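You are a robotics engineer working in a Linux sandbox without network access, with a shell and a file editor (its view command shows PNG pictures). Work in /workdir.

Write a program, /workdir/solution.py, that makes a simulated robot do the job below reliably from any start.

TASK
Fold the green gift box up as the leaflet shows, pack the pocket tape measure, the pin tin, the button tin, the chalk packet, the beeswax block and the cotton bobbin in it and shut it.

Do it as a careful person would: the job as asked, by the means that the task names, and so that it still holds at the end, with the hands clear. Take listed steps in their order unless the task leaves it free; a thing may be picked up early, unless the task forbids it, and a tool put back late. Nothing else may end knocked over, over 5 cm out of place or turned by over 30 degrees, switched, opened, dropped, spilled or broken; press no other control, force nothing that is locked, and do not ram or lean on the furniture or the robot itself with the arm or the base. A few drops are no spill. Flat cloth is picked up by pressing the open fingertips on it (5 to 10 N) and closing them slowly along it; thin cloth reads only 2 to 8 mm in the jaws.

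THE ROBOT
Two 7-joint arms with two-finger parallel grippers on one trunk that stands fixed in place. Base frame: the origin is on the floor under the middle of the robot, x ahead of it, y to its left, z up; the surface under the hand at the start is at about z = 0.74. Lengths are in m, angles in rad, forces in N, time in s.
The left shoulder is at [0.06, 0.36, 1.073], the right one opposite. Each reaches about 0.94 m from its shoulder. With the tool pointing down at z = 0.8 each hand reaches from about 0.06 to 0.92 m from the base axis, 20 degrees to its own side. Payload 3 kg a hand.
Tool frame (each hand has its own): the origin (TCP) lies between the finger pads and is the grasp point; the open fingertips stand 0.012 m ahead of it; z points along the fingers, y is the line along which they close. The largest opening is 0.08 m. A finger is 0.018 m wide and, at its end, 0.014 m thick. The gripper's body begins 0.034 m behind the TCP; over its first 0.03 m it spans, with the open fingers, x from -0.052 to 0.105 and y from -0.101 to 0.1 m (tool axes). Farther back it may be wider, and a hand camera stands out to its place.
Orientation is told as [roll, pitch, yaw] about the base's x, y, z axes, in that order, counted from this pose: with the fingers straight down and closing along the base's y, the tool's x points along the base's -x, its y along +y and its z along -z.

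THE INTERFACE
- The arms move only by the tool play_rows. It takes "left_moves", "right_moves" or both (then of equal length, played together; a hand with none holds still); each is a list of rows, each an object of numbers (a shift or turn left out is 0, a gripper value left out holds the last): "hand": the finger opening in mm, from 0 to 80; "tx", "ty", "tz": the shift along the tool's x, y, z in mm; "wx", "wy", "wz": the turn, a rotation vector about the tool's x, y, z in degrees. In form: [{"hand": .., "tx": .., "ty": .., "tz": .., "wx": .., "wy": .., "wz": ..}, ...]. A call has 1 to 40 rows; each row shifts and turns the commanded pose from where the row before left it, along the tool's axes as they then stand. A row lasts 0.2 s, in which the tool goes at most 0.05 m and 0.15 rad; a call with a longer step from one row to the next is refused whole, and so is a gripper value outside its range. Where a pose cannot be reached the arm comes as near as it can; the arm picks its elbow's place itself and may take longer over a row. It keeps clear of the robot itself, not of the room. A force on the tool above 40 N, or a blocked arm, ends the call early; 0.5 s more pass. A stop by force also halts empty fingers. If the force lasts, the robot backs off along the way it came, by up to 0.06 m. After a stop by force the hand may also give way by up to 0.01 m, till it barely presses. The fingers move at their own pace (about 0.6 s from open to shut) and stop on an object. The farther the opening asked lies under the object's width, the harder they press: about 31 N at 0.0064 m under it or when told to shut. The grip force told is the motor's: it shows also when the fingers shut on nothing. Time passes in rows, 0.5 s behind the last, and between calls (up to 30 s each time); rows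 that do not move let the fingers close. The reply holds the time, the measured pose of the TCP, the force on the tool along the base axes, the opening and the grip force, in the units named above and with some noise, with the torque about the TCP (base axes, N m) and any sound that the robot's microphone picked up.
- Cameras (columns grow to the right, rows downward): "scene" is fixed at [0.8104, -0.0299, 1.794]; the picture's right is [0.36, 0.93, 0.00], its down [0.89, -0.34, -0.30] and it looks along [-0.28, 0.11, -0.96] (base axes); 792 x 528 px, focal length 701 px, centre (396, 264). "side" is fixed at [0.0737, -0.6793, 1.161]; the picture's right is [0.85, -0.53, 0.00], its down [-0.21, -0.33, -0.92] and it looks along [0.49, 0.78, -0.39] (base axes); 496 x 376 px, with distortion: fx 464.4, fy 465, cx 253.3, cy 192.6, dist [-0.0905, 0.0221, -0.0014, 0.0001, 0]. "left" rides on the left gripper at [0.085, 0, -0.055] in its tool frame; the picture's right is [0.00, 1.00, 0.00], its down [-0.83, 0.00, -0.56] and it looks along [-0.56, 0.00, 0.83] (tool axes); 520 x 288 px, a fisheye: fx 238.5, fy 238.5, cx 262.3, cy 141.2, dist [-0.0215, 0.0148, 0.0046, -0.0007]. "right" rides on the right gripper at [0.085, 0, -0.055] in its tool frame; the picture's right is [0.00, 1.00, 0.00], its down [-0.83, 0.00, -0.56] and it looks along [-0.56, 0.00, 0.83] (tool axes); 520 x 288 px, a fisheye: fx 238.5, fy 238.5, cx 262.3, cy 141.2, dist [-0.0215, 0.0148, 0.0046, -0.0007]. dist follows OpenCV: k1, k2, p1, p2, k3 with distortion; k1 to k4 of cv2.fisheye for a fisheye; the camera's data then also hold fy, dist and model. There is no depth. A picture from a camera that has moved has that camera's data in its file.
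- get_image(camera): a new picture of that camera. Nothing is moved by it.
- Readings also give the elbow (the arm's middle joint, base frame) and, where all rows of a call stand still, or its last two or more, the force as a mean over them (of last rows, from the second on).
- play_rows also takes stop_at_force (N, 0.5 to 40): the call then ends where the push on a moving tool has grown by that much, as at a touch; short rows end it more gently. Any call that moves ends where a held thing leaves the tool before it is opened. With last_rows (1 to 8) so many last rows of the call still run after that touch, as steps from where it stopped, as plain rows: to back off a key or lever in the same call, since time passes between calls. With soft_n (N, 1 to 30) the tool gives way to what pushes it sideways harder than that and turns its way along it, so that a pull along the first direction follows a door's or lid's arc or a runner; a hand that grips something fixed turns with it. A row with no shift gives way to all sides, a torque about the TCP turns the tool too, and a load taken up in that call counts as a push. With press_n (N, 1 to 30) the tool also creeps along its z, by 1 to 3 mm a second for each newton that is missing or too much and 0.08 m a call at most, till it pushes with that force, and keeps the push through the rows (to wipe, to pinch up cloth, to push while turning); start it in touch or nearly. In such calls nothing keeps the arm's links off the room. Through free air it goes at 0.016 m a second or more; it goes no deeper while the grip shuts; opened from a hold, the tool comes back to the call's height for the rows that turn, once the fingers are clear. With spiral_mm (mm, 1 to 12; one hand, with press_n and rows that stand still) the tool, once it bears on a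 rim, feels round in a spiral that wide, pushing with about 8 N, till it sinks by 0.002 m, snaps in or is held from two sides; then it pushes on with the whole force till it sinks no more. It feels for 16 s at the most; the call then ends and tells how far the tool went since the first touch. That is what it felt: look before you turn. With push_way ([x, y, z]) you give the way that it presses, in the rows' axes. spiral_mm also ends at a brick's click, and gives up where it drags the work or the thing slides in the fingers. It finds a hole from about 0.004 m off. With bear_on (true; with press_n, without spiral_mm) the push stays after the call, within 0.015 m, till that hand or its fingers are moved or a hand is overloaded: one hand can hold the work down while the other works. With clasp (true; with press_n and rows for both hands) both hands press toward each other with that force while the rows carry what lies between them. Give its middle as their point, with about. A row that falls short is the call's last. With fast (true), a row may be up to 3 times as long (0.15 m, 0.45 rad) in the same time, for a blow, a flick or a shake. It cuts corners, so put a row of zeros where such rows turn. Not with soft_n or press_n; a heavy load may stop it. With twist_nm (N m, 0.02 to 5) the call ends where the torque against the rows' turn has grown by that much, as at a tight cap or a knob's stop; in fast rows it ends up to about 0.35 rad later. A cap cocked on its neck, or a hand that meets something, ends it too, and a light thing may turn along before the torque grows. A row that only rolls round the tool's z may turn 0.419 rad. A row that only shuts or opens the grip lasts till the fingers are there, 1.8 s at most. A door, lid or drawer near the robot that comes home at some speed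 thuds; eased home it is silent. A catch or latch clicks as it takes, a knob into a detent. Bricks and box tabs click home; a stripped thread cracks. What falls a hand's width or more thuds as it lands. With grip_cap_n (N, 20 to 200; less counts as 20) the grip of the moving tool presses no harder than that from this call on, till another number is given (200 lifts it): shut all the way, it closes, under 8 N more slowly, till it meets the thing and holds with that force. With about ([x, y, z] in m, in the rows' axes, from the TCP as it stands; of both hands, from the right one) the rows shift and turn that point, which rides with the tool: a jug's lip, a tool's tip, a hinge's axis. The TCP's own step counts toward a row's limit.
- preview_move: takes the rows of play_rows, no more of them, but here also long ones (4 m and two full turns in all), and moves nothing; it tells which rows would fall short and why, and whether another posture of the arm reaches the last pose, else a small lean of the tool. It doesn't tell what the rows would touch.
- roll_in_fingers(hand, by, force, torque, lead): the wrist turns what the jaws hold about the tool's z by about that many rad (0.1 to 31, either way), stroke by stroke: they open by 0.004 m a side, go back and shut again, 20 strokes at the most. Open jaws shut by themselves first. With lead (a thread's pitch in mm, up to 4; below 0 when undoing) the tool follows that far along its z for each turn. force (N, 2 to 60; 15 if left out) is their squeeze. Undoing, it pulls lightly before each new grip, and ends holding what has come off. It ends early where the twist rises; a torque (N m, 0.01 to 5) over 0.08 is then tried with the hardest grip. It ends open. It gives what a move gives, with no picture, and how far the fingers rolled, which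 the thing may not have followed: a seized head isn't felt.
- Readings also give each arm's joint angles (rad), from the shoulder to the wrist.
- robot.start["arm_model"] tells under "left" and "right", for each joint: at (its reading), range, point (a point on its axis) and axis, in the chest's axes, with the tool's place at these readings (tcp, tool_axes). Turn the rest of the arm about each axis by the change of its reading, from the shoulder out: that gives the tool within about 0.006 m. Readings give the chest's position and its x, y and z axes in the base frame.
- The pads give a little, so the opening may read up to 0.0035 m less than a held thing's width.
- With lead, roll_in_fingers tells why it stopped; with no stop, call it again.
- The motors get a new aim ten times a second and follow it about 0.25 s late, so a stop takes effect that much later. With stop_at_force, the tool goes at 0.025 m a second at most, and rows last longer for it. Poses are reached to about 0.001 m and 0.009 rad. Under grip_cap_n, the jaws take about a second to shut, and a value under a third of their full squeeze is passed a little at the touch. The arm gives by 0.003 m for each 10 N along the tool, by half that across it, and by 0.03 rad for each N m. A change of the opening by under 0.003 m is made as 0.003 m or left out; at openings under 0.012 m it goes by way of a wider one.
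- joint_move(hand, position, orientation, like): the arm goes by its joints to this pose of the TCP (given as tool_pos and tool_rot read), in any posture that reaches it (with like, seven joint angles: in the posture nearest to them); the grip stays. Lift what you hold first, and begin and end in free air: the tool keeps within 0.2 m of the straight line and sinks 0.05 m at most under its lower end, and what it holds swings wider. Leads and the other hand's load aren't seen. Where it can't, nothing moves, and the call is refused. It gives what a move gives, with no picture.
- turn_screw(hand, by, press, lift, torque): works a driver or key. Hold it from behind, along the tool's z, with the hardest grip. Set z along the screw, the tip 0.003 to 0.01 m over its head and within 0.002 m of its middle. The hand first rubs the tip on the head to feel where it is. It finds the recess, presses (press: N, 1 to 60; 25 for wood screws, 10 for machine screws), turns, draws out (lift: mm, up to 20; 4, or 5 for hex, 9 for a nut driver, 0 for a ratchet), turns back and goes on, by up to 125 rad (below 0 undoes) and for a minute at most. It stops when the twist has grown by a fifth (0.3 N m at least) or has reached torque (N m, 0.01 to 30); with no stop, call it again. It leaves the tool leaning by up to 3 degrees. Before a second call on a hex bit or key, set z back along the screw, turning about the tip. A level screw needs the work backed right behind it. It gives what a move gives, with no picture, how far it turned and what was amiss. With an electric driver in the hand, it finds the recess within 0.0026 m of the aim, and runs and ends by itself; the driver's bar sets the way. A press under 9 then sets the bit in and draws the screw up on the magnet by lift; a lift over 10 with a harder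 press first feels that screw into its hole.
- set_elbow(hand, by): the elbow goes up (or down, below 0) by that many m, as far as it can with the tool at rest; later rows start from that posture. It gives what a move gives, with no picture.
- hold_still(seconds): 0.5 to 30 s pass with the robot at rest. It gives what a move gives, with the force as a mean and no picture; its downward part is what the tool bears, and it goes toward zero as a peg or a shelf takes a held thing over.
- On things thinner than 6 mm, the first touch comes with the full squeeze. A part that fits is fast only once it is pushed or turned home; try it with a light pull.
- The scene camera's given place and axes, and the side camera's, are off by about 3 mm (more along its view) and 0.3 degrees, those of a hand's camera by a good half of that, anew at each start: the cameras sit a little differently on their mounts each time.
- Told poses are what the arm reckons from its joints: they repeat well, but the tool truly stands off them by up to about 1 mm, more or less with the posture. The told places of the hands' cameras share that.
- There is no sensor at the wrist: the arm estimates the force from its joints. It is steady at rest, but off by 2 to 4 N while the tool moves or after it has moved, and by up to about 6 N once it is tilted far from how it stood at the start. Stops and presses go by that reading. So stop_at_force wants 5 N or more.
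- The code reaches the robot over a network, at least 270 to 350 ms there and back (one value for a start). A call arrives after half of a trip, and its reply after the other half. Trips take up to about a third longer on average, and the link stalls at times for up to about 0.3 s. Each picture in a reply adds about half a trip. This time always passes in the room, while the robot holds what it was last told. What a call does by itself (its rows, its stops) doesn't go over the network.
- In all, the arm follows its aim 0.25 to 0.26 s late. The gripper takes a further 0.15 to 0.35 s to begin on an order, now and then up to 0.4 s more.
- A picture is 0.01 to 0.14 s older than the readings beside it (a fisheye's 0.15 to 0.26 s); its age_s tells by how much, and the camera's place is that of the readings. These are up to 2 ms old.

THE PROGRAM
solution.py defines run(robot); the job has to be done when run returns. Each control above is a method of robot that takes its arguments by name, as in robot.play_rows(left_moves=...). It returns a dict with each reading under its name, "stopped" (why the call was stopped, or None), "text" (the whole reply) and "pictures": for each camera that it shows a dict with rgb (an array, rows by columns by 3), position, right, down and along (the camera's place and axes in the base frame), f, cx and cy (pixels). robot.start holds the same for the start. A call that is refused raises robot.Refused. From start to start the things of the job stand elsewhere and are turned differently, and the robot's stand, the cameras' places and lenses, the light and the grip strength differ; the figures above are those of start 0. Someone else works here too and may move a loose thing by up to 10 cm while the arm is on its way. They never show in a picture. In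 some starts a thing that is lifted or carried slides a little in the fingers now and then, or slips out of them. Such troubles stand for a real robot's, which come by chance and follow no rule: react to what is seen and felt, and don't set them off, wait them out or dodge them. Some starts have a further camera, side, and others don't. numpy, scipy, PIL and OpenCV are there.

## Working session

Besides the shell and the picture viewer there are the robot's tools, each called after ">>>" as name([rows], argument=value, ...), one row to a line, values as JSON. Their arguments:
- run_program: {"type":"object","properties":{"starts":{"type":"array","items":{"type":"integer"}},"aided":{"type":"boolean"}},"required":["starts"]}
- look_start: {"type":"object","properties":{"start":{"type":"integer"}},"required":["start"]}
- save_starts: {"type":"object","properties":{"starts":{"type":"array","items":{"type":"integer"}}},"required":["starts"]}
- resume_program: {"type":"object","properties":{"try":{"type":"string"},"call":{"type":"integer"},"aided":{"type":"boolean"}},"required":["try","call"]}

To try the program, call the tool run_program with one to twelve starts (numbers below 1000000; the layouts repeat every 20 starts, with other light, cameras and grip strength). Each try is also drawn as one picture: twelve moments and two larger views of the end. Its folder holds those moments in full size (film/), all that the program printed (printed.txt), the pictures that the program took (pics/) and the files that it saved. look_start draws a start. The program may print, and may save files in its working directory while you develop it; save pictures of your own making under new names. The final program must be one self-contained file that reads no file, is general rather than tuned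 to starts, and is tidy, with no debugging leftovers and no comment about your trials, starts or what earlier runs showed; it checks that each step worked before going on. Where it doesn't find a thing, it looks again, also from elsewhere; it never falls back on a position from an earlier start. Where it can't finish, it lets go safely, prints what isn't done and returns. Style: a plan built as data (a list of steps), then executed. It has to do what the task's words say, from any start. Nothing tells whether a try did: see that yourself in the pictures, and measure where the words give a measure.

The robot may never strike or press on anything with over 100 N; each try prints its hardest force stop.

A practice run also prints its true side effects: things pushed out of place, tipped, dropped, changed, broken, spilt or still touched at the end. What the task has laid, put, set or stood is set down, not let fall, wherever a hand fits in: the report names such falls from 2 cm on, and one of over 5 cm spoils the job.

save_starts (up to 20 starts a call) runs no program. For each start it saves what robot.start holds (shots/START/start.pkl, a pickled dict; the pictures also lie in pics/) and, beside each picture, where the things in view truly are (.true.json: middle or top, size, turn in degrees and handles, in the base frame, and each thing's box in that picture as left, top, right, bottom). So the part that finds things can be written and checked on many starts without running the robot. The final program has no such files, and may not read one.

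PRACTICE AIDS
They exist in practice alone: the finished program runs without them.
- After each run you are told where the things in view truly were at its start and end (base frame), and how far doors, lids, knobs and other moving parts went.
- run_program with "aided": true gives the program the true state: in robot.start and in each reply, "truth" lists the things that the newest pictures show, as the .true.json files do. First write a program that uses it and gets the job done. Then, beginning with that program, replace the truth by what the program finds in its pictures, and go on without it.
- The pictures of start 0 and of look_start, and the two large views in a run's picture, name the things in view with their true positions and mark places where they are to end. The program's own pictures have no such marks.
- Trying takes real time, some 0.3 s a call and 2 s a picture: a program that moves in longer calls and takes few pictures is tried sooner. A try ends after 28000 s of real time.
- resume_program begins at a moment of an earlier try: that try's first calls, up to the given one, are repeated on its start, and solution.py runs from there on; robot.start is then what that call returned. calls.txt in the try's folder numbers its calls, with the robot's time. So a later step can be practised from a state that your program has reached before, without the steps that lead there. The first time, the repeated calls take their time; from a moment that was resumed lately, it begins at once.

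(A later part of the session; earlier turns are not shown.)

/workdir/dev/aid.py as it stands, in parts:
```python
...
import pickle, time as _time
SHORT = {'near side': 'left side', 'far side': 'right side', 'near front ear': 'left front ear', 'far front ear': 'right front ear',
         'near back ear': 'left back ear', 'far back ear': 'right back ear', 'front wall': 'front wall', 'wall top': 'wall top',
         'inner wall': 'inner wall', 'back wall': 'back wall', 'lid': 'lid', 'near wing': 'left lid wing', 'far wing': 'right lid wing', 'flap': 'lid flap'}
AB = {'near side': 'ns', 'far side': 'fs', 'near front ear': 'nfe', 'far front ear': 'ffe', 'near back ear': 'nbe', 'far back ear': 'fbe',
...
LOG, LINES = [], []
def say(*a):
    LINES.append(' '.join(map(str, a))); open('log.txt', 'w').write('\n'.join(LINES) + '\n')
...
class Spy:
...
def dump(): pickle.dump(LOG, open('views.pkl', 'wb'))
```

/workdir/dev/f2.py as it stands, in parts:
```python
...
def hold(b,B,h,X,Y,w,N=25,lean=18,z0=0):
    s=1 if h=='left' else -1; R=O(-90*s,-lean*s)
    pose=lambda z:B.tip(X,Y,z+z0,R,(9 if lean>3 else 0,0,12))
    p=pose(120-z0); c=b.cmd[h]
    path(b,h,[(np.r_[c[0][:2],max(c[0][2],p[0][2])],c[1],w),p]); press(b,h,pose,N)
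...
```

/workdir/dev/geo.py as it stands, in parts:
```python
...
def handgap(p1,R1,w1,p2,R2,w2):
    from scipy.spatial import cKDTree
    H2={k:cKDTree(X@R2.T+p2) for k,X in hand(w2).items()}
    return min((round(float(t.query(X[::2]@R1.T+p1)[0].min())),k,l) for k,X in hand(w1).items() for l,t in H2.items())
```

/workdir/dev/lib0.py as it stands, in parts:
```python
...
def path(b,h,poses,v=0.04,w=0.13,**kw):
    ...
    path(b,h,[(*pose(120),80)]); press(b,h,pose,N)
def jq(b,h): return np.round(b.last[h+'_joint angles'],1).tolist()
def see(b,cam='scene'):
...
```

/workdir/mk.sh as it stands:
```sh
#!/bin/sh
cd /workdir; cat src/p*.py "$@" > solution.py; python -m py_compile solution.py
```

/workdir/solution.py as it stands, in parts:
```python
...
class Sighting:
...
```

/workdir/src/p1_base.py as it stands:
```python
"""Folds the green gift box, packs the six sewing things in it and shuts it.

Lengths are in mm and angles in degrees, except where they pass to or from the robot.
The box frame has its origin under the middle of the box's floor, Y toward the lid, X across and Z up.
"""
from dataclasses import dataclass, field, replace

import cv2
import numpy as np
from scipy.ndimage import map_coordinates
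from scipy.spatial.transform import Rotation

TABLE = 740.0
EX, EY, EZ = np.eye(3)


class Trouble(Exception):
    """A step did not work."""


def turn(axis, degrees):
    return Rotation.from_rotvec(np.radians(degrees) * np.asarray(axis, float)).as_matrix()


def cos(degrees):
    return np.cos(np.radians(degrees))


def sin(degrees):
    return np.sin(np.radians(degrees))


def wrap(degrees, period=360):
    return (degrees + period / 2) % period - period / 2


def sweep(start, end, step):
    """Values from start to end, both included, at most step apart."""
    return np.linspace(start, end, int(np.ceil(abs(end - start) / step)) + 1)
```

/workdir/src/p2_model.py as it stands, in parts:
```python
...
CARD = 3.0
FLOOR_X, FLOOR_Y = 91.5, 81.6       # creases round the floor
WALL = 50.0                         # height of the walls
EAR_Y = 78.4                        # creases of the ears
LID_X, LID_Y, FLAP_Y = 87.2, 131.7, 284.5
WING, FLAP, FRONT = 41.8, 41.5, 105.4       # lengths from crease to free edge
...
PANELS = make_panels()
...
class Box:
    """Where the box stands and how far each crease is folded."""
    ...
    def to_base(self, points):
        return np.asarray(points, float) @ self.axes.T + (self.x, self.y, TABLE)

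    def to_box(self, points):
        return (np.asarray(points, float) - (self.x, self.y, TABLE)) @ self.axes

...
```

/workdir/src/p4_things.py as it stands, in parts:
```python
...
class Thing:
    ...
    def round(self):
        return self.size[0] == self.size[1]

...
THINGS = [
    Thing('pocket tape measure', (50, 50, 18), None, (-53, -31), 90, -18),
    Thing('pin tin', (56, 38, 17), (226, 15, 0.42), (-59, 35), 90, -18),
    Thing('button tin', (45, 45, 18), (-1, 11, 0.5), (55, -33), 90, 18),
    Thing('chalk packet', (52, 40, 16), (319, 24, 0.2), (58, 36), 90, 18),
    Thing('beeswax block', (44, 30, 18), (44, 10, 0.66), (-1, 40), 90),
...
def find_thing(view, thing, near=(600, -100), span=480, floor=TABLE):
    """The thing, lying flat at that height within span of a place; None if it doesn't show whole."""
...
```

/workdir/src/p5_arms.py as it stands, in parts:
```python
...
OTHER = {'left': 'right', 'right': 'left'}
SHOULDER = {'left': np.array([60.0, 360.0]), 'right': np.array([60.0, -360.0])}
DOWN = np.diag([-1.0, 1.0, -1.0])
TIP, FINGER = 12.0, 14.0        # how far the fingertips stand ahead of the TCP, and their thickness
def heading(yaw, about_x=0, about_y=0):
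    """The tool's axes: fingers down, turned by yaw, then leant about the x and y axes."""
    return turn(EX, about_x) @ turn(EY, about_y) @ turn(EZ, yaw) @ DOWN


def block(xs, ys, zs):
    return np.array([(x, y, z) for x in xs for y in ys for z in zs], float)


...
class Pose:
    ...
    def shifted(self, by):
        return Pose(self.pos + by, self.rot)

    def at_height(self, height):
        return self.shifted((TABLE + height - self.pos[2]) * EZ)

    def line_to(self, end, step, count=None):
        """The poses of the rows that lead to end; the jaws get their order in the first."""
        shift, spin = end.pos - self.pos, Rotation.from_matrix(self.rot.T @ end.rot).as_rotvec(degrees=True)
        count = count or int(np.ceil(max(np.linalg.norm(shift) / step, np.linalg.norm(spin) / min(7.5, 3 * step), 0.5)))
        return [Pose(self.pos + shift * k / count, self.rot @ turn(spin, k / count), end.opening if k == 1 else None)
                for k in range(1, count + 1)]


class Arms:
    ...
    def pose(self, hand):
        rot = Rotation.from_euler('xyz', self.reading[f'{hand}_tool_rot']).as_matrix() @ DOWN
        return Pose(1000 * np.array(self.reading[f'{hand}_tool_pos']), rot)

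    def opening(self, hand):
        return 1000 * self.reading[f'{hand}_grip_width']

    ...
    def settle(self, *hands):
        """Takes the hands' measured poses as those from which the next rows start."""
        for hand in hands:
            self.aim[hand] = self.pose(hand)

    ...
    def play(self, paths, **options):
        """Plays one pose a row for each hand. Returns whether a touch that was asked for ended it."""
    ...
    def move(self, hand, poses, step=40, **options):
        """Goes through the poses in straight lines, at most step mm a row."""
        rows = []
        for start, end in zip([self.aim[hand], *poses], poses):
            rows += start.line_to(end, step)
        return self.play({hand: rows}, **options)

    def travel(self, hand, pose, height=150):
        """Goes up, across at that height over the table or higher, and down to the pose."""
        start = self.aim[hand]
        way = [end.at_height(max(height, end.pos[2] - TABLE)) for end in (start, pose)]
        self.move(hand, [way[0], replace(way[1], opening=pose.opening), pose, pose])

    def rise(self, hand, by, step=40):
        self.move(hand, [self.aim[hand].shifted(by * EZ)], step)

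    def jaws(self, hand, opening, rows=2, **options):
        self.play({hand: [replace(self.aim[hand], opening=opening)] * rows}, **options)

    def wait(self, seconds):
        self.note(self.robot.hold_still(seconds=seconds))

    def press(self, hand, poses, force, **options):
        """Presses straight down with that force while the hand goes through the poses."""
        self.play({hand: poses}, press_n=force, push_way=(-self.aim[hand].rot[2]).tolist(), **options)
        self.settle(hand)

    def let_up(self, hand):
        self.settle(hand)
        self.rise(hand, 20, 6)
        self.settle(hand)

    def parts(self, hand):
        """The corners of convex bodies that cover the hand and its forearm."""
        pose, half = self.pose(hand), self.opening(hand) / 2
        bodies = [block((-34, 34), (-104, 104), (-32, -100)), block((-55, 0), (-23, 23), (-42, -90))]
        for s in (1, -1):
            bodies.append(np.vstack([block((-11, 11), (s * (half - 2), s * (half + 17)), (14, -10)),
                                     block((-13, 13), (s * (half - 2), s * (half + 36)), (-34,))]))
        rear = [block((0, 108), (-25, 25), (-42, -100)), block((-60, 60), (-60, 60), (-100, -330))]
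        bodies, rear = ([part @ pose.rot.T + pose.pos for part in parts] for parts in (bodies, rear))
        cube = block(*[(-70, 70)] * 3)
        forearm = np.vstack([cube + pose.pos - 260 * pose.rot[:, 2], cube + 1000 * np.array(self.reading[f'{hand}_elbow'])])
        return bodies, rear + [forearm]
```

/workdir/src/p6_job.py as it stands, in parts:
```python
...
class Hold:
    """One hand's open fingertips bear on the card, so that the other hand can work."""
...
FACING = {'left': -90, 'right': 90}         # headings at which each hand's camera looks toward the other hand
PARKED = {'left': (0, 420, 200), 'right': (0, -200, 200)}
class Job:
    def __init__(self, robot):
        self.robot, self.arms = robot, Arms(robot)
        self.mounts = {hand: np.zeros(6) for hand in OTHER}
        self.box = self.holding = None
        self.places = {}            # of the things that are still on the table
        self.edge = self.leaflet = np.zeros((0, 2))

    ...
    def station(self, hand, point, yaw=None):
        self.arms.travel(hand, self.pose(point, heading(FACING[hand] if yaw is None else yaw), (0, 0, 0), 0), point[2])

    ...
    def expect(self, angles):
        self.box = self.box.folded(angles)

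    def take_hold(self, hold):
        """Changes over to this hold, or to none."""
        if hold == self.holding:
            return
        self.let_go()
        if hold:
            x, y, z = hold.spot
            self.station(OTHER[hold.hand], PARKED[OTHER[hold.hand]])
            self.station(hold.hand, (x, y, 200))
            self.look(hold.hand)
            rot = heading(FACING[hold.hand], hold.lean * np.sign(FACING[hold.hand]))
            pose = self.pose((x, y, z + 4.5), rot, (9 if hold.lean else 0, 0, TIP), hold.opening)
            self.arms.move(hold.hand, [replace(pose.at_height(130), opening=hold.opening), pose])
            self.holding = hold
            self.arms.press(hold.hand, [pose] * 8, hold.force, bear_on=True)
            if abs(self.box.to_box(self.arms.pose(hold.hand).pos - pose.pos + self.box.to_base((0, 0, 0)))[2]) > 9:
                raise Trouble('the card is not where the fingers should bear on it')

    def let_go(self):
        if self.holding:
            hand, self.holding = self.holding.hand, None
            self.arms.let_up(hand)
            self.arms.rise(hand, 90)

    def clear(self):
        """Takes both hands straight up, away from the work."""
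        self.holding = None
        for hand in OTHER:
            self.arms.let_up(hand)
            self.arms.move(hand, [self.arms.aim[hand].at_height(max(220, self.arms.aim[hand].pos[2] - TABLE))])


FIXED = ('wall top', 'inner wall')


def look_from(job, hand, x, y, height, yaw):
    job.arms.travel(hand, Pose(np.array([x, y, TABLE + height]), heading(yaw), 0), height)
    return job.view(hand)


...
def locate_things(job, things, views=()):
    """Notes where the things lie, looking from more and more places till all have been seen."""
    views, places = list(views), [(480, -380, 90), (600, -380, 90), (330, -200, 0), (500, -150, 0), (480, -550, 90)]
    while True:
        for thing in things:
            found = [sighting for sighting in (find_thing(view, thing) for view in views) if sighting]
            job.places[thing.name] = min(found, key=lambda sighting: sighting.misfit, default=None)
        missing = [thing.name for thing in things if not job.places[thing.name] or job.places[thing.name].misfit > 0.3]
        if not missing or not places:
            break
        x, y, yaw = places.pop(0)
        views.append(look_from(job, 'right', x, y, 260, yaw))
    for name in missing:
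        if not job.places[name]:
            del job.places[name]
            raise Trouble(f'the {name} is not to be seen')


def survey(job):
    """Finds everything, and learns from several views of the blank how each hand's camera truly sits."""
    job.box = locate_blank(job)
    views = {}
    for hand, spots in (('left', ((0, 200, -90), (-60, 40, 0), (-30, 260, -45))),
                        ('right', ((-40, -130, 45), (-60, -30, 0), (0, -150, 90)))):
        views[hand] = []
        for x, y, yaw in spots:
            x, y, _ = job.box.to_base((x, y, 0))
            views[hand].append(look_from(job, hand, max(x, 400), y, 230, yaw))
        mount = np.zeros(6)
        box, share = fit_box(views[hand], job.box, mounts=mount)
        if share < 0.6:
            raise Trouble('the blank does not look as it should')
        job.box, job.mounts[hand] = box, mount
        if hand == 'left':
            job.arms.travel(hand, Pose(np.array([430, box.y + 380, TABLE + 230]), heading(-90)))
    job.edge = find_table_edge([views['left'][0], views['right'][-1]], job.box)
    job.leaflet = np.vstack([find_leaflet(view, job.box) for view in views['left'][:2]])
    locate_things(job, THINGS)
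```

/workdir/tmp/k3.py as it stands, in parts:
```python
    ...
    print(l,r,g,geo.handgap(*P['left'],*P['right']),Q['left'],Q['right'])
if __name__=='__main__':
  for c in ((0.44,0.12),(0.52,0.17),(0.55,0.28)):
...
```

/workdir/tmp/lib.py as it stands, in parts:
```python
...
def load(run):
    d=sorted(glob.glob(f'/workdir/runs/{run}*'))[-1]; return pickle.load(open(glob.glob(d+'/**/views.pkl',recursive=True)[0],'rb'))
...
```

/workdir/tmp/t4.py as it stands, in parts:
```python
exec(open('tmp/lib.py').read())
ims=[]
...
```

View /workdir/tmp/a.jpg

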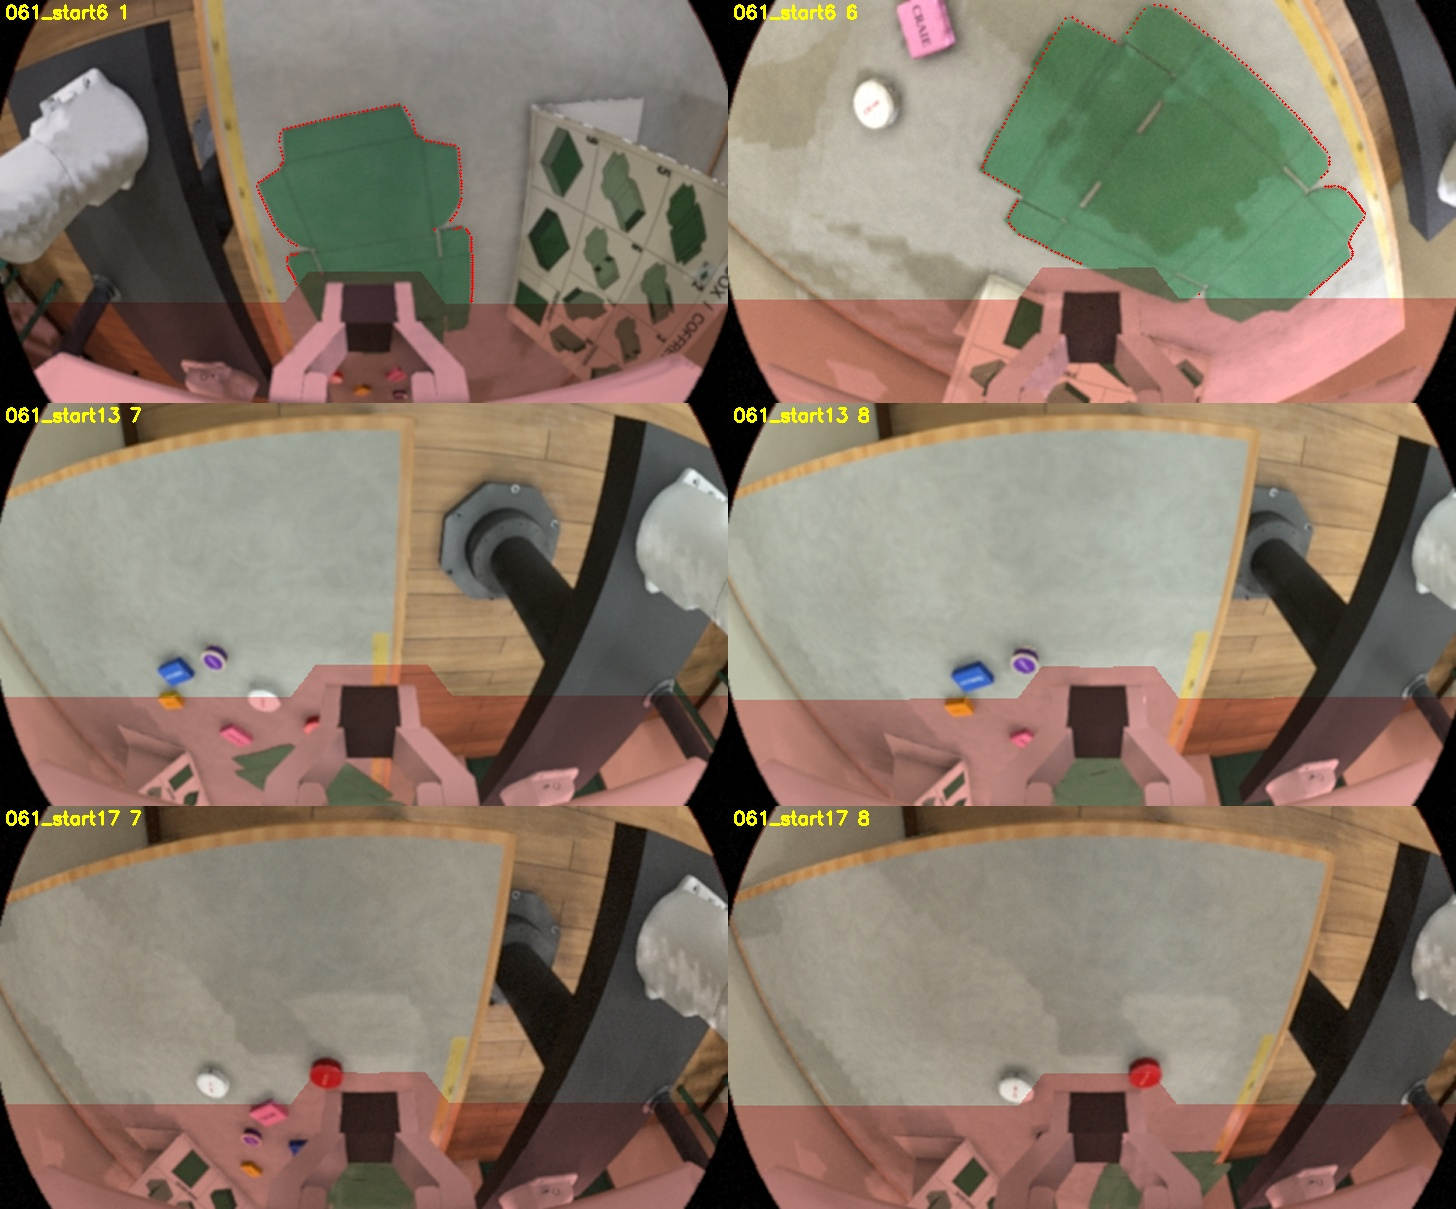

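```bash
cd /workdir; python - <<'E'
s=open('src/p5_arms.py').read()
s=s.replace("""        bodies = [block((-34, 34), (-104, 104), (-32, -100)), block((-55, 0), (-23, 23), (-42, -90))]
""","""        bodies = [block((-25, 25), (y, y + 26), (-32, -100)) for y in range(-104, 104, 26)]
""").replace("""        rear = [block((0, 108), (-25, 25), (-42, -100)),""","""        rear = [block((-55, 108), (-25, 25), (-42, -100)),""")
s=s.replace("block((-11, 11), (s * (half - 2), s * (half + 17)), (14, -10))","block((-10, 10), (s * (half - 2), s * (half + 16)), (13, -10))")
s=s.replace("s * (half + 36)","s * (half + 32)")
open('src/p5_arms.py','w').write(s)
s=open('src/p6_job.py').read()
s=s.replace("""def look_from(job, hand, x, y, height, yaw):
    job.arms.travel(hand, Pose(np.array([x, y, TABLE + height]), heading(yaw), 0), height)""","""def look_from(job, hand, x, y, height, yaw):
    job.arms.travel(hand, Pose(np.array([x, y, TABLE + height]), heading(yaw), 80), height)""")
s=s.replace("[(480, -380, 90), (600, -380, 90), (330, -200, 0), (500, -150, 0), (480, -550, 90)]","[(540, -130, 90), (500, -350, 90), (380, -200, 0), (580, -150, 0), (580, 50, 0), (480, -550, 90)]")
s=s.replace("(('left', ((0, 200, -90), (-60, 40, 0), (-30, 260, -45))),","(('left', ((0, 60, -90), (-60, 40, 0), (-30, 220, -45))),")
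s=s.replace("(('right', ((-40, -130, 45), (-60, -30, 0), (0, -150, 90)))):","(('right', ((0, -130, 90), (-60, -20, 0), (-40, -80, 45)))):")
s=s.replace("[views['left'][0], views['right'][-1]]","[views['left'][0], views['right'][0]]")
s=s.replace("""            if abs(self.box.to_box(self.arms.pose(hold.hand).pos - pose.pos + self.box.to_base((0, 0, 0)))[2]) > 9:
""","""            if not -10 < self.arms.pose(hold.hand).pos[2] - pose.pos[2] < 3:
""")
open('src/p6_job.py','w').write(s)
E
cat > src/p7_steps.py <<'E'


# ---------------------------------------------------------------- making room

def footprint(box, reserved=()):
    """Box-frame points round what the box covers of the table, with some more that have to stay free."""
    names, points, _ = box.rim(box.to_base((0, 0, 1000)), step=20)
    return np.vstack([box.to_box(box.place(names, points)), *reserved])


def best_place(job, right_spots, reserved, margin):
    """The place that best keeps the box on the table, the work within reach and everything else out of its way."""
    box = job.box
    outline, cramped = footprint(box, reserved), np.array([(265, y, 0) for y in range(-100, 300, 20)])
    middles = np.array([place.middle for place in job.places.values()])
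    radii = np.array([thing.radius for thing in THINGS if thing.name in job.places])

    def overlap(place, room):
        return max(0, room - (cdist(place.to_base(outline)[:, :2], middles) - radii).min())

    def cost(place):
        rim = job.edge[abs(job.edge[:, 1] - place.y) < 200, 0]
        edge = np.median(rim) if len(rim) > 10 else box.x - 105
        right = np.linalg.norm(place.to_base(right_spots)[:, :2] - SHOULDER['right'], axis=1).max()
        left = np.linalg.norm(place.to_base([(-125, 125, 0), (0, 340, 0)])[:, :2] - SHOULDER['left'], axis=1).min()
        hand = place.to_base(cramped)[:, :2]
        beside = abs(hand[:, 1, None] - job.leaflet[:, 1]) < 80
        leaflet = np.max((hand[:, 0, None] - job.leaflet[:, 0]) * beside, initial=-20)
        return (3 * overlap(place, margin) + 3 * max(0, edge + 105 - place.x) + max(0, right - 810) + 2 * max(0, right - 845)
                + 2 * max(0, 270 - left) + max(0, leaflet + 15) * (leaflet != 0) + 0.5 * abs(place.yaw)
                + 0.03 * np.hypot(place.x - box.x, place.y - box.y))

    def passable(place):
        ends = np.array([(box.x, box.y, box.yaw), (place.x, place.y, place.yaw)])
        return all(overlap(Box(*(1 - k, k) @ ends), 4) <= overlap(box, 4) for k in np.linspace(0, 1, 9))

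    places = [replace(box, x=x, y=y, yaw=yaw)
              for x in range(400, 601, 10) for y in range(60, 331, 10) for yaw in range(-12, 13, 4)]
    best = next(filter(passable, sorted(places, key=cost)), box)
    return None if cost(box) < cost(best) + 8 else best


def make_room(job, spot, right_spots, reserved, margin):
    """Slides the box, under two fingertips of the left hand, to where the next steps can be done."""
    arms = job.arms
    job.station('right', PARKED['right'])
    for _ in range(7):
        job.station('left', (0, 130, 220))
        job.look('left')
        box, goal = job.box, best_place(job, right_spots, reserved, margin)
        if goal is None:
            return
        rot = heading(np.clip(-45 - box.yaw, -60, 0))
        start = job.pose((*spot, 4.5), rot, opening=80)
        arms.travel('left', start)
        arms.press('left', [start] * 6, 14)
        lag = 1.15
        there = Box(*np.array([box.x, box.y, box.yaw]) * (1 - lag) + np.array([goal.x, goal.y, goal.yaw]) * lag)
        end = Pose(there.to_base((*spot, arms.aim['left'].pos[2] - TABLE)), there.axes @ rot)
        arms.press('left', arms.aim['left'].line_to(end, 0, int(max(
            np.linalg.norm(end.pos - start.pos) / 5, abs(there.yaw - box.yaw) / 1.5, 4))), 14)
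        arms.let_up('left')
        job.box = replace(goal, fold=box.fold)
    raise Trouble('the box does not slide to its place')


# ---------------------------------------------------------------- folding

def free_edge(angle, length):
    """How far out from its crease, and how high, the lower edge of a panel is when it is folded that far."""
    return length * cos(angle) + CARD / 2 * sin(angle), CARD / 2 + length * sin(angle) - CARD / 2 * cos(angle)


def arc(start, end):
    """Fold angles from start to end, closer together where the panel is still low."""
    knots, counts = (0, 16, 62, 180), (0, 11, 26, 46)
    return np.interp(sweep(np.interp(start, knots, counts), np.interp(end, knots, counts), 1), counts, knots)


def push_panel(job, hand, name, top, bite, length, along, lean=18):
    """Folds a panel that lies or leans outward up to the angle top with the back of one finger, and lets it spring back.

    A flat panel is got off the table by friction: the fingertip pushes against its cut edge as it rises.
    """
    panel, arms, start = PANELS[name], job.arms, job.angle(name)
    out = np.array([*panel.out, 0])
    hinge = np.array([*panel.hinge, 0]) + along * abs(np.cross(EZ, out))
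    yaw = 0 if out[1] else FACING[hand]
    axis = EY if out[1] else np.sign(yaw) * EX
    spot = (0, -FINGER * np.sign(heading(yaw)[:, 1] @ out), TIP)
    flat = start < 12

    def tip(x, z, tilt=lean):
        return job.pose(hinge + x * out + z * EZ, turn(axis, tilt) @ heading(yaw), spot, 0)

    def at(angle, away=0):
        if angle > 90:
            x, z = free_edge(angle, length - 8)
            return tip(x, z + 9 * sin(lean))
        x, z = free_edge(angle, length)
        if not flat:
            return tip(x + away, z - 7)
        return tip(x + away - np.interp(angle, (0, 12, 35, 60), (bite, bite + 1.5, bite + 1.5, 2)),
                   z + np.interp(angle, (40, 80), (0.7, -6)), np.interp(angle, (1, 9), (0, lean)))

    arms.travel(hand, tip(length + 8, 75), 130)
    if flat:
        arms.move(hand, [tip(length + 6, 5, 0)])
        arms.move(hand, [tip(length + 4, -0.7, 0), tip(length - bite, -0.7, 0), tip(length - bite, 0.7, 0)], 1.5)
    else:
        arms.move(hand, [tip(length + 6, 8), at(start, 8)], 20)
    arms.move(hand, [at(angle) for angle in arc(0 if flat else start, top)])
    arms.wait(5 if top > 90 else 2)
    rest = 0.6 * top - 20
    back = [at(angle, flat * 9 * (top - angle) / (top - rest)) for angle in sweep(top, rest, 12)]
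    arms.move(hand, back + [at(rest, 14), at(rest, 14).shifted(60 * EZ)])


def push_ear(job, hand, name, top, bite):
    """Swings an ear of an upright side inward to the angle top, and lets it spring back."""
    side = job.angle(PANELS[name].parent)
    sx, sy = PANELS[PANELS[name].parent].out[0], PANELS[name].out[1]
    up, inward, onward = np.array([sx * cos(side), 0, sin(side)]), np.array([-sx * sin(side), 0, cos(side)]), sy * EY
    start = job.angle(name)

    def at(angle, away=0):
        behind = onward * sin(angle) - inward * cos(angle)
        point = ((sx * FLOOR_X, sy * EAR_Y, CARD / 2) + up * np.interp(angle, (30, 90), (22, 14)) + behind * (CARD / 2 + away)
                 + (onward * cos(angle) + inward * sin(angle)) * np.interp(angle, (50, 110), (50, 42)))
        rot = heading(0, 0, sx * np.interp(angle, (40, 130), (max(100 - side, 10), -4)))
        touching = np.tanh(-4 * behind @ rot)
        return job.pose(point, rot, (9 * touching[0], FINGER * touching[1], TIP), 0)

    job.arms.travel(hand, at(max(start - 10, 0), 20), 130)
    job.arms.move(hand, [at(angle) for angle in sweep(max(start - 10, 0), top, 8)])
    job.arms.wait(4)
    job.arms.move(hand, [at(angle) for angle in sweep(top, 85, 15)] + [at(70, 14), at(70, 14).shifted(60 * EZ)])


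def fold(job, hand, station, name, push, top, least, **how):
    """Pushes a panel over to top, and further if need be, till it stays at the angle least or more."""
    limit, bite = top + 12, 6.5
    for attempt in range(5):
        if attempt or job.looked != (hand, station):
            job.station(hand, station)
            job.look(hand, name)
            job.looked = hand, station
        angle = job.angle(name)
        if angle >= least:
            return
        if attempt and angle < 12:
            bite += 1.5
        elif attempt:
            top = min(limit, top + (least + 3 - angle) / 0.6)
        if attempt < 4:
            job.looked = None
            push(job, hand, name, top, bite, **how)
    raise Trouble(f'the {name} does not stay folded')


def fold_front(job, station):
    """Raises the front wall, rolls its inner half over the ears and presses the tabs into the floor's slots."""
    arms, hand = job.arms, 'right'

    def tip(y, z, opening=0, lean=0):
        return job.pose((0, y, z), heading(0, 0, lean), (0, FINGER + opening / 2, TIP), opening)

    def at(angle):
        x, z = free_edge(angle, FRONT)
        return tip(np.interp(angle, (0, 10, 40, 60), (bite, bite + 2, bite + 2, 2)) - FLOOR_Y - x,
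                   z + np.interp(angle, (35, 80), (0.7, -11)), 0, np.interp(angle, (0.5, 4.5, 55, 80), (0, 18, 18, 0)))

    for bite in (4.5, 6, 7.5):
        job.station(hand, station)
        job.look(hand, 'front wall')
        start, clicks = job.angle('front wall'), arms.clicks
        if start < 80:
            arms.travel(hand, tip(-196, 60), 130)
            arms.move(hand, [tip(-193, 5)])
            if start < 10:
                start = 0
                arms.move(hand, [tip(-191, -0.7), tip(bite - 187, -0.7), tip(bite - 187, 0.7)], 1.5)
            arms.move(hand, [at(angle) for angle in (*sweep(0, 6, 0.7), *sweep(8, 80, 2.5)) if angle >= start - 5])
            arms.move(hand, [tip(-98, 94, 46)], 10)
            arms.move(hand, [tip(y, z, 46) for y, z in ((-72, 94), (-55, 87), (-41, 76), (-33, 64), (-36, 57))], 5)
            for y, z, opening in ((-38, 46, 40), (-42, 37, 33), (-47, 22, 27), (-46, 14, 28), (-48, 12, 26),
                                  (-52, 13, 21), (-56, 14, 16), (-60, 15, 8), (-64, 15, 0)):
                arms.move(hand, [tip(y, z, opening)], 2)
            arms.wait(2)
            squeezed = arms.opening(hand) > 4
            arms.jaws(hand, 40)
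            arms.rise(hand, 70, 20)
            if not squeezed:
                continue
            job.expect({'front wall': 90, 'wall top': 88, 'inner wall': 92})
        for x in (0, 50, -50):
            if arms.clicks < clicks + 2:
                arms.travel(hand, job.pose((x, -77, 60), heading(0), opening=0), 80)
                arms.move(hand, [job.pose((x, -77, 46), heading(0))], 2)
                arms.rise(hand, 30)
        if arms.clicks >= clicks + 2:
            job.expect({name: 90 for name in ('far side', 'near side', 'far front ear', 'near front ear')})
            job.looked = None
            return
    raise Trouble('the tabs do not click into the floor')


def lid_point(wall, lid, along, outside=CARD / 2):
    """Y and Z of the point that far along the lid from its crease, and that far outside of its middle plane."""
    return np.array([FLOOR_Y + WALL * cos(wall) + along * cos(wall + lid) + outside * sin(wall + lid),
                     CARD / 2 + WALL * sin(wall) + along * sin(wall + lid) - outside * cos(wall + lid)])


def raise_back(job, station):
    """Bends the flap up, then lifts the lid by the flap's crease and pushes the back wall upright."""
    arms, hand = job.arms, 'left'

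    def tip(y, z, lean=0, up_finger=0):
        return job.pose((0, y, z), heading(-90, -lean), (-9, 0, TIP - up_finger), 0)

    def at(angle, up_finger=1.5):
        radius = np.interp(angle, (0, 6, 32), (200.8, 199.5, 199)) - bite
        return tip(FLOOR_Y + radius * cos(angle), 2 + radius * sin(angle), np.interp(angle, (2, 15, 32), (0, 28, 55)), up_finger)

    def on_lid(*states):
        return [tip(*lid_point(wall, lid, along), lean) for wall, lid, along, lean in states]

    for bite in (0, 1.5, 3, None):
        job.station(hand, station)
        job.look(hand, 'back wall', 'flap')
        if job.angle('back wall') > 25:
            return
        if bite is None:
            raise Trouble('the back wall does not rise')
        arms.travel(hand, tip(340, 90))
        arms.move(hand, [tip(335, 8)])
        arms.move(hand, [tip(*(FLAP_Y, 0) + np.array(free_edge(angle, FLAP)), 0, 12) for angle in range(25, 91, 5)], 10)
        arms.move(hand, [tip(287, 0.8)], 4)
        arms.move(hand, [tip(283 - bite, 0.8)], 1)
        arms.wait(3)
        arms.move(hand, [at(angle) for angle in (*sweep(0.7, 5, 0.7), *sweep(6, 32, 2))])
        arms.move(hand, [at(32, 28)], 4)
        arms.move(hand, on_lid((45, 13, 126, 50), (61, 12, 127, 40), (78, 12, 128, 30), (91, 16, 130, 25)), 8)
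        arms.wait(5)
        arms.move(hand, on_lid((75, 12, 132, 30), (60, 10, 134, 40), (40, 5, 135, 50)), 12)
        arms.move(hand, [tip(280, 100, 50), tip(350, 200, 20)])
        job.expect({'lid': 5, 'flap': 52})


# ---------------------------------------------------------------- packing

def choose_grip(job, thing, place):
    """The heading and opening with which the hand keeps best clear of the other things and the box's walls."""
    others = [(job.places[other.name].middle, other.radius) for other in THINGS if other is not thing and other.name in job.places]
    usual = job.box.yaw + 45
    yaws = usual + np.arange(-90, 91, 15) if thing.round else [usual + wrap(place.yaw - usual, 180)]

    def merit(grip):
        yaw, opening = grip
        frame = turn(EZ, yaw)[:2, :2].T
        fingers = block((-9, 0, 9), np.outer((1, -1), (opening / 2, opening / 2 + FINGER)).ravel(), (0,))[:, :2] @ frame
        room = min([cdist(place.middle + fingers, [middle]).min() - radius for middle, radius in others], default=10)
        body = job.box.to_box([(*place.middle + point, TABLE) for point in block((-30, 30), range(-100, 101, 25), (0,))[:, :2] @ frame])
        walls = np.max(abs(body[:, :2]) - (FLOOR_X, FLOOR_Y), 1).min()
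        return min(room, 10) + min(walls, 10) + 0.1 * opening - 0.01 * abs(yaw - job.box.yaw - thing.grip)

    return max(((yaw, thing.size[1] + spare) for yaw in yaws for spare in (10, 16, 24)), key=merit)


def pick(job, thing):
    """Takes the thing off the table. Returns the width of the grip."""
    arms, hand = job.arms, 'right'
    height = thing.size[2] + 1
    for _ in range(6):
        if thing.name not in job.places:
            locate_things(job, [thing])
        place = job.places.pop(thing.name)
        yaw, opening = choose_grip(job, thing, place)
        above = Pose(np.array([*place.middle, TABLE + 110]), heading(yaw), opening)
        arms.travel(hand, replace(above.shifted(45 * -above.rot[:, 0]), opening=80), 130)
        seen = find_thing(job.view(hand), thing, place.middle, 160)
        if not seen:
            continue
        if np.linalg.norm(seen.middle - place.middle) > 20 or (not thing.round and abs(wrap(seen.yaw - place.yaw, 180)) > 15):
            job.places[thing.name] = seen
            continue
        yaw += 0 if thing.round else wrap(seen.yaw - yaw, 180)
        grasp = Pose(np.array([*seen.middle, TABLE + height]), heading(yaw))
        arms.move(hand, [replace(grasp.shifted(60 * EZ), opening=opening), grasp.shifted(18 * EZ)], 25)
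        if not arms.move(hand, [grasp], 5, stop_at_force=9):
            arms.jaws(hand, 0, 7, grip_cap_n=20)
            width = arms.opening(hand)
            if -5 < width - thing.size[1] < 4:
                return width
            arms.jaws(hand, opening, 3)
        arms.rise(hand, 80, 20)
    raise Trouble(f'the {thing.name} cannot be picked up')


def put(job, thing, width):
    """Carries the held thing into the box, sets it down and pushes it the last stretch."""
    arms, hand = job.arms, 'right'
    rot, (x, y), height = heading(thing.grip), thing.goal, thing.size[2] + 1 + CARD

    def at(x, z, opening=None):
        return job.pose((x, y, z), rot, (0, 0, 0), opening)

    def check_hold():
        if arms.opening(hand) < width - 8:
            raise Trouble(f'the {thing.name} slipped out of the fingers')

    origin = arms.aim[hand]
    try:
        arms.move(hand, [origin.at_height(90)], 20)
        arms.move(hand, [at(x - thing.nudge, 90)], 25)
        check_hold()
        job.look(hand)
        arms.move(hand, [at(x - thing.nudge, 90), at(x - thing.nudge, height + 22)], 20)
        arms.move(hand, [at(x - thing.nudge, height)], 5, stop_at_force=8)
        check_hold()
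        if arms.pose(hand).pos[2] > TABLE + height + 10:
            raise Trouble(f'the {thing.name} does not reach the floor of the box')
    except Trouble:
        if arms.opening(hand) > width - 8:
            arms.travel(hand, origin.shifted(15 * EZ), 90)
            arms.move(hand, [origin], 5, stop_at_force=8)
            arms.jaws(hand, width + 12, 3)
        raise
    arms.jaws(hand, width + 8, 3)
    arms.move(hand, [at(x - thing.nudge, height + 19)], 10)
    if thing.nudge:
        way = np.sign(thing.nudge)
        end = x - way * (thing.size[1] / 2 + FINGER)
        start = end - thing.nudge - 5 * way
        arms.move(hand, [at(start, height + 19, 0)] + [at(start, height + 19)] * 2, 8)
        arms.move(hand, [at(start, 23), at(end, 23), at(end - 4 * way, 23)], 6)
    arms.rise(hand, 90)


def packed(job, things):
    """Those of the things that show inside the box."""
    job.station('right', (0, -20, 170))
    view = job.look('right')
    found = [(thing, find_thing(view, thing, (job.box.x, job.box.y), 120, TABLE + CARD)) for thing in things]
    return [thing for thing, seen in found if seen and (abs(job.box.to_box((*seen.middle, 0))[:2]) < (80, 70)).all()]


def pack(job, thing):
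    if thing.name in job.places or not packed(job, [thing]):
        put(job, thing, pick(job, thing))
        if not packed(job, [thing]):
            raise Trouble(f'the {thing.name} does not show in the box')


# ---------------------------------------------------------------- shutting

def shut(job):
    """The left hand brings the lid down while the right one tucks the flap in behind the front wall."""
    arms = job.arms

    def on_lid(wall, lid, along, lean, opening=0, pad=False):
        return job.pose((0, *lid_point(wall, lid, along)), heading(0, -lean), (0, -opening / 2 - FINGER * (not pad), TIP), opening)

    def astride(lid, back=0):
        """One finger on the lid, the other behind the back wall, which keeps the box from sliding."""
        slope = 90 - lid
        roll = slope + np.degrees(np.arcsin((1.5 - (2.6 + back) * sin(slope) + 12.8 * cos(slope)) / 80))
        return job.pose((0, 84.3 + back, 38.7), heading(0, -roll), (0, 40, TIP), 80)

    def on_flap(lid, flap, along, away=0):
        way = 90 + lid + flap
        y, z = (lid_point(90, lid, FLAP_Y - LID_Y, 0) + along * np.array([cos(way), sin(way)])
                + (CARD / 2 + away) * np.array([sin(way), -cos(way)]))
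        return from_front(y, z)

    def from_front(y, z):
        return job.pose((0, y, z), heading(90, 35), (-9, 0, TIP), 0)

    job.take_hold(replace(ON_FRONT_WALL, force=15))
    arms.travel('left', job.pose((0, 335, 200), heading(0, -20), opening=0), 200)
    arms.move('left', [job.pose((0, 290, 120), heading(0, -45), (0, -FINGER, TIP)), on_lid(30, 6, 128, 52)])
    arms.move('left', [on_lid(50, 8, 128, 50), on_lid(70, 10, 128, 40), on_lid(90, 14, 128, 30), on_lid(91, 34, 128, 20)], 8)
    job.holding = None
    arms.settle('right')
    arms.move('right', [arms.aim['right'].shifted(job.box.axes @ way) for way in ((0, -3, 8), (0, -150, 20))], 15)
    arms.settle('right')
    arms.move('left', [on_lid(90, lid, 128, 20) for lid in range(38, 69, 5)], 5)
    arms.move('left', [on_lid(90, 69, 128 - 0.62 * opening, 15, opening) for opening in range(0, 81, 4)])
    arms.move('left', [on_lid(90, 69, 64, 21, 80, True), astride(69, 7), astride(69)], 2)
    arms.move('right', [from_front(-150, 130), on_flap(69, 52, 32, 13)], 25)
    arms.move('right', [on_flap(69, flap, along) for flap, along in ((52, 32), (65, 31), (80, 29.5), (95, 28), (108, 26))], 3)
    for lid, along in ((72, 24), (76, 20.5)):
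        arms.play({'right': arms.aim['right'].line_to(on_flap(lid, 108, along), 0, 5),
                   'left': arms.aim['left'].line_to(astride(lid), 0, 5)})
    arms.move('right', [from_front(-90, 72)], 5)
    arms.move('right', [from_front(-200, 130)])
    blocked = arms.move('left', [astride(lid) for lid in (80, 85, 90, 92)], 3, stop_at_force=14)
    arms.wait(0.5 if blocked else 6)
    arms.move('left', [arms.aim['left'].shifted(job.box.axes @ (0, 10, 20))], 5)
    arms.rise('left', 160)
    job.expect({'back wall': 88, 'lid': 92, 'flap': 88})
    job.station('left', PARKED['left'])
    job.station('right', (0, -130, 200))
    job.look('right', 'lid')
    if job.angle('back wall') + job.angle('lid') < 174:
        raise Trouble('the lid does not stay shut')
E
cat > src/p8_plan.py <<'E'


# ---------------------------------------------------------------- the plan

ON_FLOOR = Hold('left', (0, 50, 0), 80, 28, 18)
ON_LID = Hold('left', (0, 152, 0), 80, 26, 18)
ON_LID_END = Hold('left', (25, 272, 0), 80, 27, 18)
ON_LID_ROOT = Hold('right', (-20, 162, 0), 70, 28, 0)
ON_FRONT_WALL = Hold('right', (0, -79, 50), 70, 18, 22)

FRONT_VIEW, BACK_VIEW, WING_VIEW, LID_VIEW = (0, -110, 190), (0, 170, 190), (-60, 120, 190), (40, 330, 190)


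@dataclass
class Step:
    what: str
    hold: Hold
    action: callable
    arguments: tuple = ()
    options: dict = field(default_factory=dict)


def folding(what, hold, station, name, push, top, least, **how):
    return Step(what, hold, fold, (OTHER[hold.hand], station, name, push, top, least), how)


PLAN = [
    Step('find the blank and the things', None, survey),
    Step('slide the blank within reach', None, make_room,
         ((0, 60), [(165, 0, 0), (0, -200, 0)], [block((-15, 15), (-205, -228), (0,))], 14)),
    *[folding(f'start the {side} side', ON_FLOOR, FRONT_VIEW, f'{side} side', push_panel, 62, 14, length=WALL, along=-55)
      for side in ('far', 'near')],
    *[folding(f'stand the {side} side up', ON_LID, FRONT_VIEW, f'{side} side', push_panel, 147, 78, length=WALL, along=0)
      for side in ('near', 'far')],
    *[folding(f'turn the {side} front ear in', ON_LID, FRONT_VIEW, f'{side} front ear', push_ear, 140, 72)
      for side in ('far', 'near')],
    Step('fold the front wall over the ears', ON_LID, fold_front, (FRONT_VIEW,)),
    Step('slide the lid within reach', None, make_room,
         ((0, 50), [(-20, 162, 0), (-50, 198, 0)], [], 60)),
    *[folding(f'turn the {side} back ear in', ON_FRONT_WALL, BACK_VIEW, f'{side} back ear', push_ear, 140, 72)
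      for side in ('near', 'far')],
    folding('crease the near wing', ON_LID_END, WING_VIEW, 'near wing', push_panel, 161, 88, length=WING, along=198, lean=12),
    folding('crease the far wing', ON_LID_ROOT, LID_VIEW, 'far wing', push_panel, 161, 88, length=WING, along=250),
    folding('start the flap', ON_LID_ROOT, LID_VIEW, 'flap', push_panel, 55, 14, length=FLAP, along=35),
    Step('raise the back wall', ON_FRONT_WALL, raise_back, ((0, 330, 260),)),
    *[Step(f'pack the {thing.name}', None, pack, (thing,)) for thing in THINGS],
    Step('shut the lid', None, shut),
]


def carry_out(job, step, tries=3):
    for attempt in range(1, tries + 1):
        try:
            job.take_hold(step.hold)
            return step.action(job, *step.arguments, **step.options)
        except (Trouble, job.robot.Refused) as trouble:
            print(f'{step.what}: {trouble}')
            job.clear()
            if attempt == tries:
                raise


def run(robot):
    job = Job(robot)
    for number, step in enumerate(PLAN):
        try:
            carry_out(job, step)
        except (Trouble, robot.Refused):
            print('Not done:', '; '.join(left.what for left in PLAN[number:]))
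            return
    print('The box is folded, packed and shut.')
E
python - <<'E'
s=open('/workdir/src/p1_base.py').read()
s=s.replace("from scipy.spatial.transform","from scipy.spatial.distance import cdist\nfrom scipy.spatial.transform")
open('/workdir/src/p1_base.py','w').write(s)
s=open('/workdir/src/p6_job.py').read()
s=s.replace("self.box = self.holding = None","self.box = self.holding = self.looked = None")
s=s.replace("""        self.let_go()
        if hold:""","""        self.let_go()
        self.looked = None
        if hold:""")
s=s.replace("""        self.holding = None
        for hand in OTHER:""","""        self.holding = self.looked = None
        for hand in OTHER:""")
open('/workdir/src/p6_job.py','w').write(s)
E
cat > tmp/fake.py <<'E'
"""kinematic dry run: which poses are out of reach, smallest hand gap"""
exec(open('tmp/lib.py').read())
sys.path.insert(0,'dev'); import kin, geo
ST=pickle.load(open('shots/11/start.pkl','rb')); ARM={h:kin.Arm(ST,h) for h in OTHER}
class Fake:
    Refused=RuntimeError
    def __init__(s,gaps): s.start=ST; s.r={**ST,'text':'heard: click, click'}; s.q={h:np.array(ST[h+'_joint angles']) for h in OTHER}; s.bad={}; s.what=''; s.gaps=gaps; s.n=0
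    def play_rows(s,**kw):
        s.n+=1; rows={h:kw.get(h+'_moves',[]) for h in OTHER}
        for h in OTHER:
            p=np.array(s.r[h+'_tool_pos']); R=Rotation.from_euler('xyz',s.r[h+'_tool_rot']).as_matrix()@DOWN
            for k,r in enumerate(rows[h]):
                assert np.linalg.norm([r['tx'],r['ty'],r['tz']])<=50 and np.linalg.norm([r['wx'],r['wy'],r['wz']])<8.5
                p=p+R@[r['tx'],r['ty'],r['tz']]/1000; R=R@turn([r['wx'],r['wy'],r['wz']],1)
                if 'hand' in r: s.r[h+'_grip_width']=max(r['hand'],6)/1000
                if k%3==2 or k==len(rows[h])-1:
                    s.q[h],e=ARM[h].ik(s.q[h],p,R,12)
                    if e>0.003: s.bad[s.what+' '+h[0]]=max(s.bad.get(s.what+' '+h[0],0),round(e*1000))
                    if s.gaps:
                        o=OTHER[h]; po=np.array(s.r[o+'_tool_pos'])
                        if np.linalg.norm(p-po)<0.3:
                            g=geo.handgap(p*1000,R,s.r[h+'_grip_width']*1000,po*1000,Rotation.from_euler('xyz',s.r[o+'_tool_rot']).as_matrix()@DOWN,s.r[o+'_grip_width']*1000)
                            if g[0]<28: s.bad[s.what+' gap']=min(s.bad.get(s.what+' gap',(99,)),g)
            s.r[h+'_tool_pos']=p; s.r[h+'_tool_rot']=Rotation.from_matrix(R@DOWN).as_euler('xyz')
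        return dict(s.r)
    def hold_still(s,**k): return dict(s.r)
def dry(x,y,yaw,gaps=False):
    f=Fake(gaps); job=Job(f); job.box=Box(x,y,yaw); st={}
    def look(hand,*ch):
        for c in ch: job.expect({c:st.get(c,0)})
    job.look=look
    job.station('left',PARKED['left']); job.station('right',PARKED['right'])
    for step in PLAN:
        f.what=step.what
        if step.action in(survey,make_room): continue
        try:
            job.take_hold(step.hold)
            if step.action is fold:
                h,sta,name,push,top,least=step.arguments; job.station(h,sta); push(job,h,name,top,6.5,**step.options); job.station(h,sta); st[name]=0.58*top-3; job.expect(st)
            elif step.action is raise_back:
                n=[0]
                def lk(hand,*c): job.expect({'back wall':43*n[0]}); n[0]=1
                job.look=lk; step.action(job,*step.arguments); job.look=lambda *a:None
            elif step.action is pack:
                th=step.arguments[0]; job.arms.travel('right',Pose(np.array([550,-150,760.]),heading(45),th.size[1])); put(job,th,th.size[1])
            else: step.action(job,*step.arguments)
        except Trouble as t: f.bad[step.what+' T']=str(t)
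    return f.bad
if __name__=='__main__':
    a=list(map(float,sys.argv[1:]))
    for i in range(0,len(a),3): print(a[i:i+3],dry(*a[i:i+3],gaps=len(a)==3))
E
time python tmp/fake.py 480 130 0; time python tmp/fake.py 400 100 0 400 200 0 420 280 0 440 150 0 530 120 0 530 220 0
```

```text
[480.0, 130.0, 0.0] {'turn the near back ear in l': 50, 'turn the near back ear in gap': (6, 'body', 'black'), 'turn the far back ear in gap': (4, 'body', 'black'), 'crease the near wing gap': (23, 'body', 'black'), 'crease the far wing gap': (16, 'body', 'wrist'), 'start the flap gap': (17, 'body', 'wrist')}
[400.0, 100.0, 0.0] {'turn the near back ear in l': 28, 'raise the back wall l': 66}
[400.0, 200.0, 0.0] {'turn the near back ear in l': 62}
[420.0, 280.0, 0.0] {'turn the near back ear in l': 47, 'crease the near wing r': 95, 'crease the far wing r': 186, 'raise the back wall r': 173, 'shut the lid l': 88}
[440.0, 150.0, 0.0] {'turn the near back ear in l': 29}
[530.0, 120.0, 0.0] {}
[530.0, 220.0, 0.0] {'start the far side r': 105, 'start the near side r': 215, 'stand the near side up r': 191, 'stand the far side up r': 105, 'turn the far front ear in r': 107, 'turn the near front ear in r': 377, 'fold the front wall over the ears r': 209, 'turn the near back ear in r': 137, 'crease the near wing r': 215, 'crease the far wing r': 185, 'raise the back wall r': 171}
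real	0m7.725s
user	0m7.650s
sys	0m0.117s

real	0m6.035s
user	0m6.194s
sys	0m0.040s
```

```bash
cd /workdir; sed -i "s/ON_FRONT_WALL = Hold('right', (0, -79, 50), 70, 18, 22)/ON_FRONT_WALL = Hold('right', (0, -79, 50), 70, 18, 30)/" src/p8_plan.py
cat >> dev/aid.py <<'E'
STATES = {}
_carry = carry_out
def plain(job):
    P = lambda p: (p.pos, p.rot)
    return dict(n=job.robot.n, box=job.box and (job.box.x, job.box.y, job.box.yaw, dict(job.box.fold)), mounts=dict(job.mounts), edge=job.edge, leaflet=job.leaflet[::5],
                places={k: (s.middle, s.yaw, s.misfit) for k, s in job.places.items() if s}, aim={h: P(p) for h, p in job.arms.aim.items()},
                holding=job.holding and tuple(job.holding.__dict__.values()))
def carry_out(job, step, tries=3):
    k = PLAN.index(step); STATES[k] = plain(job); pickle.dump(STATES, open('states.pkl', 'wb'))
    say(k, step.what, 'call', job.robot.n, f"t{job.arms.reading['time']:.0f}", job.box and f'{job.box.x:.0f},{job.box.y:.0f},{job.box.yaw:.0f}')
    return _carry(job, step, tries)
_print = print
def print(*a): say('  PRINT', *a); _print(*[str(x)[:110] for x in a])
_find = find_thing
def find_thing(view, thing, near=(600, -100), span=480, floor=TABLE):
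    s = _find(view, thing, near, span, floor)
    if span < 200:
        t = next((x for x in LOG[-1]['truth'] or () if x['name'] == thing.name), None)
        say('  thing', thing.name, 'none' if not s else f"{s.middle.round()} m{s.misfit:.2f}", t and (np.round(np.array(t['centre']) * 1000), t['tilt'], s and round(wrap(s.yaw - t['yaw'], 180))))
    return s
def run(robot):
    job = Job(Spy(robot)); first = 0
    if RESUME:
        import base64
        first, st = pickle.loads(base64.b64decode(RESUME)); job.robot.n = st['n']; job.box = Box(*st['box']); job.mounts = st['mounts']; job.edge = st['edge']; job.leaflet = st['leaflet']
        job.places = {k: Sighting(*v) for k, v in st['places'].items()}; job.arms.aim = {h: Pose(*p) for h, p in st['aim'].items()}; job.holding = st['holding'] and Hold(*st['holding'])
    try:
        for k, step in list(enumerate(PLAN))[first:STOP]:
            try: carry_out(job, step)
            except (Trouble, job.robot.Refused): print('Not done from', k, step.what); break
        else: print('done')
    finally: dump()
E
cat > mk.py <<'E'
#!/usr/bin/env python
"""mk.py final | mk.py [T] [stop=N] [RUN STEP]"""
import sys,glob,pickle,base64,py_compile
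a=sys.argv[1:]; s=''.join(open(f).read() for f in sorted(glob.glob('/workdir/src/p*.py')))
if a!=['final']:
    stop=next((int(x[5:]) for x in a if x.startswith('stop=')),None); r=[x for x in a if x!='T' and not x.startswith('stop=')]; res=None
    if r:
        d=sorted(glob.glob(f'/workdir/runs/{r[0]}*'))[-1]; st=pickle.load(open(d+'/states.pkl','rb'))[int(r[1])]; res=base64.b64encode(pickle.dumps((int(r[1]),st))); print(d,'call',st['n'])
    s+=open('/workdir/dev/aid.py').read()+f"USE_TRUTH={'T' in a}\nSTOP={stop}\nRESUME={res!r}\n"
open('/workdir/solution.py','w').write(s); py_compile.compile('/workdir/solution.py',doraise=True)
E
chmod +x mk.py; rm mk.sh; ./mk.py T
```

```text
(no output)
```

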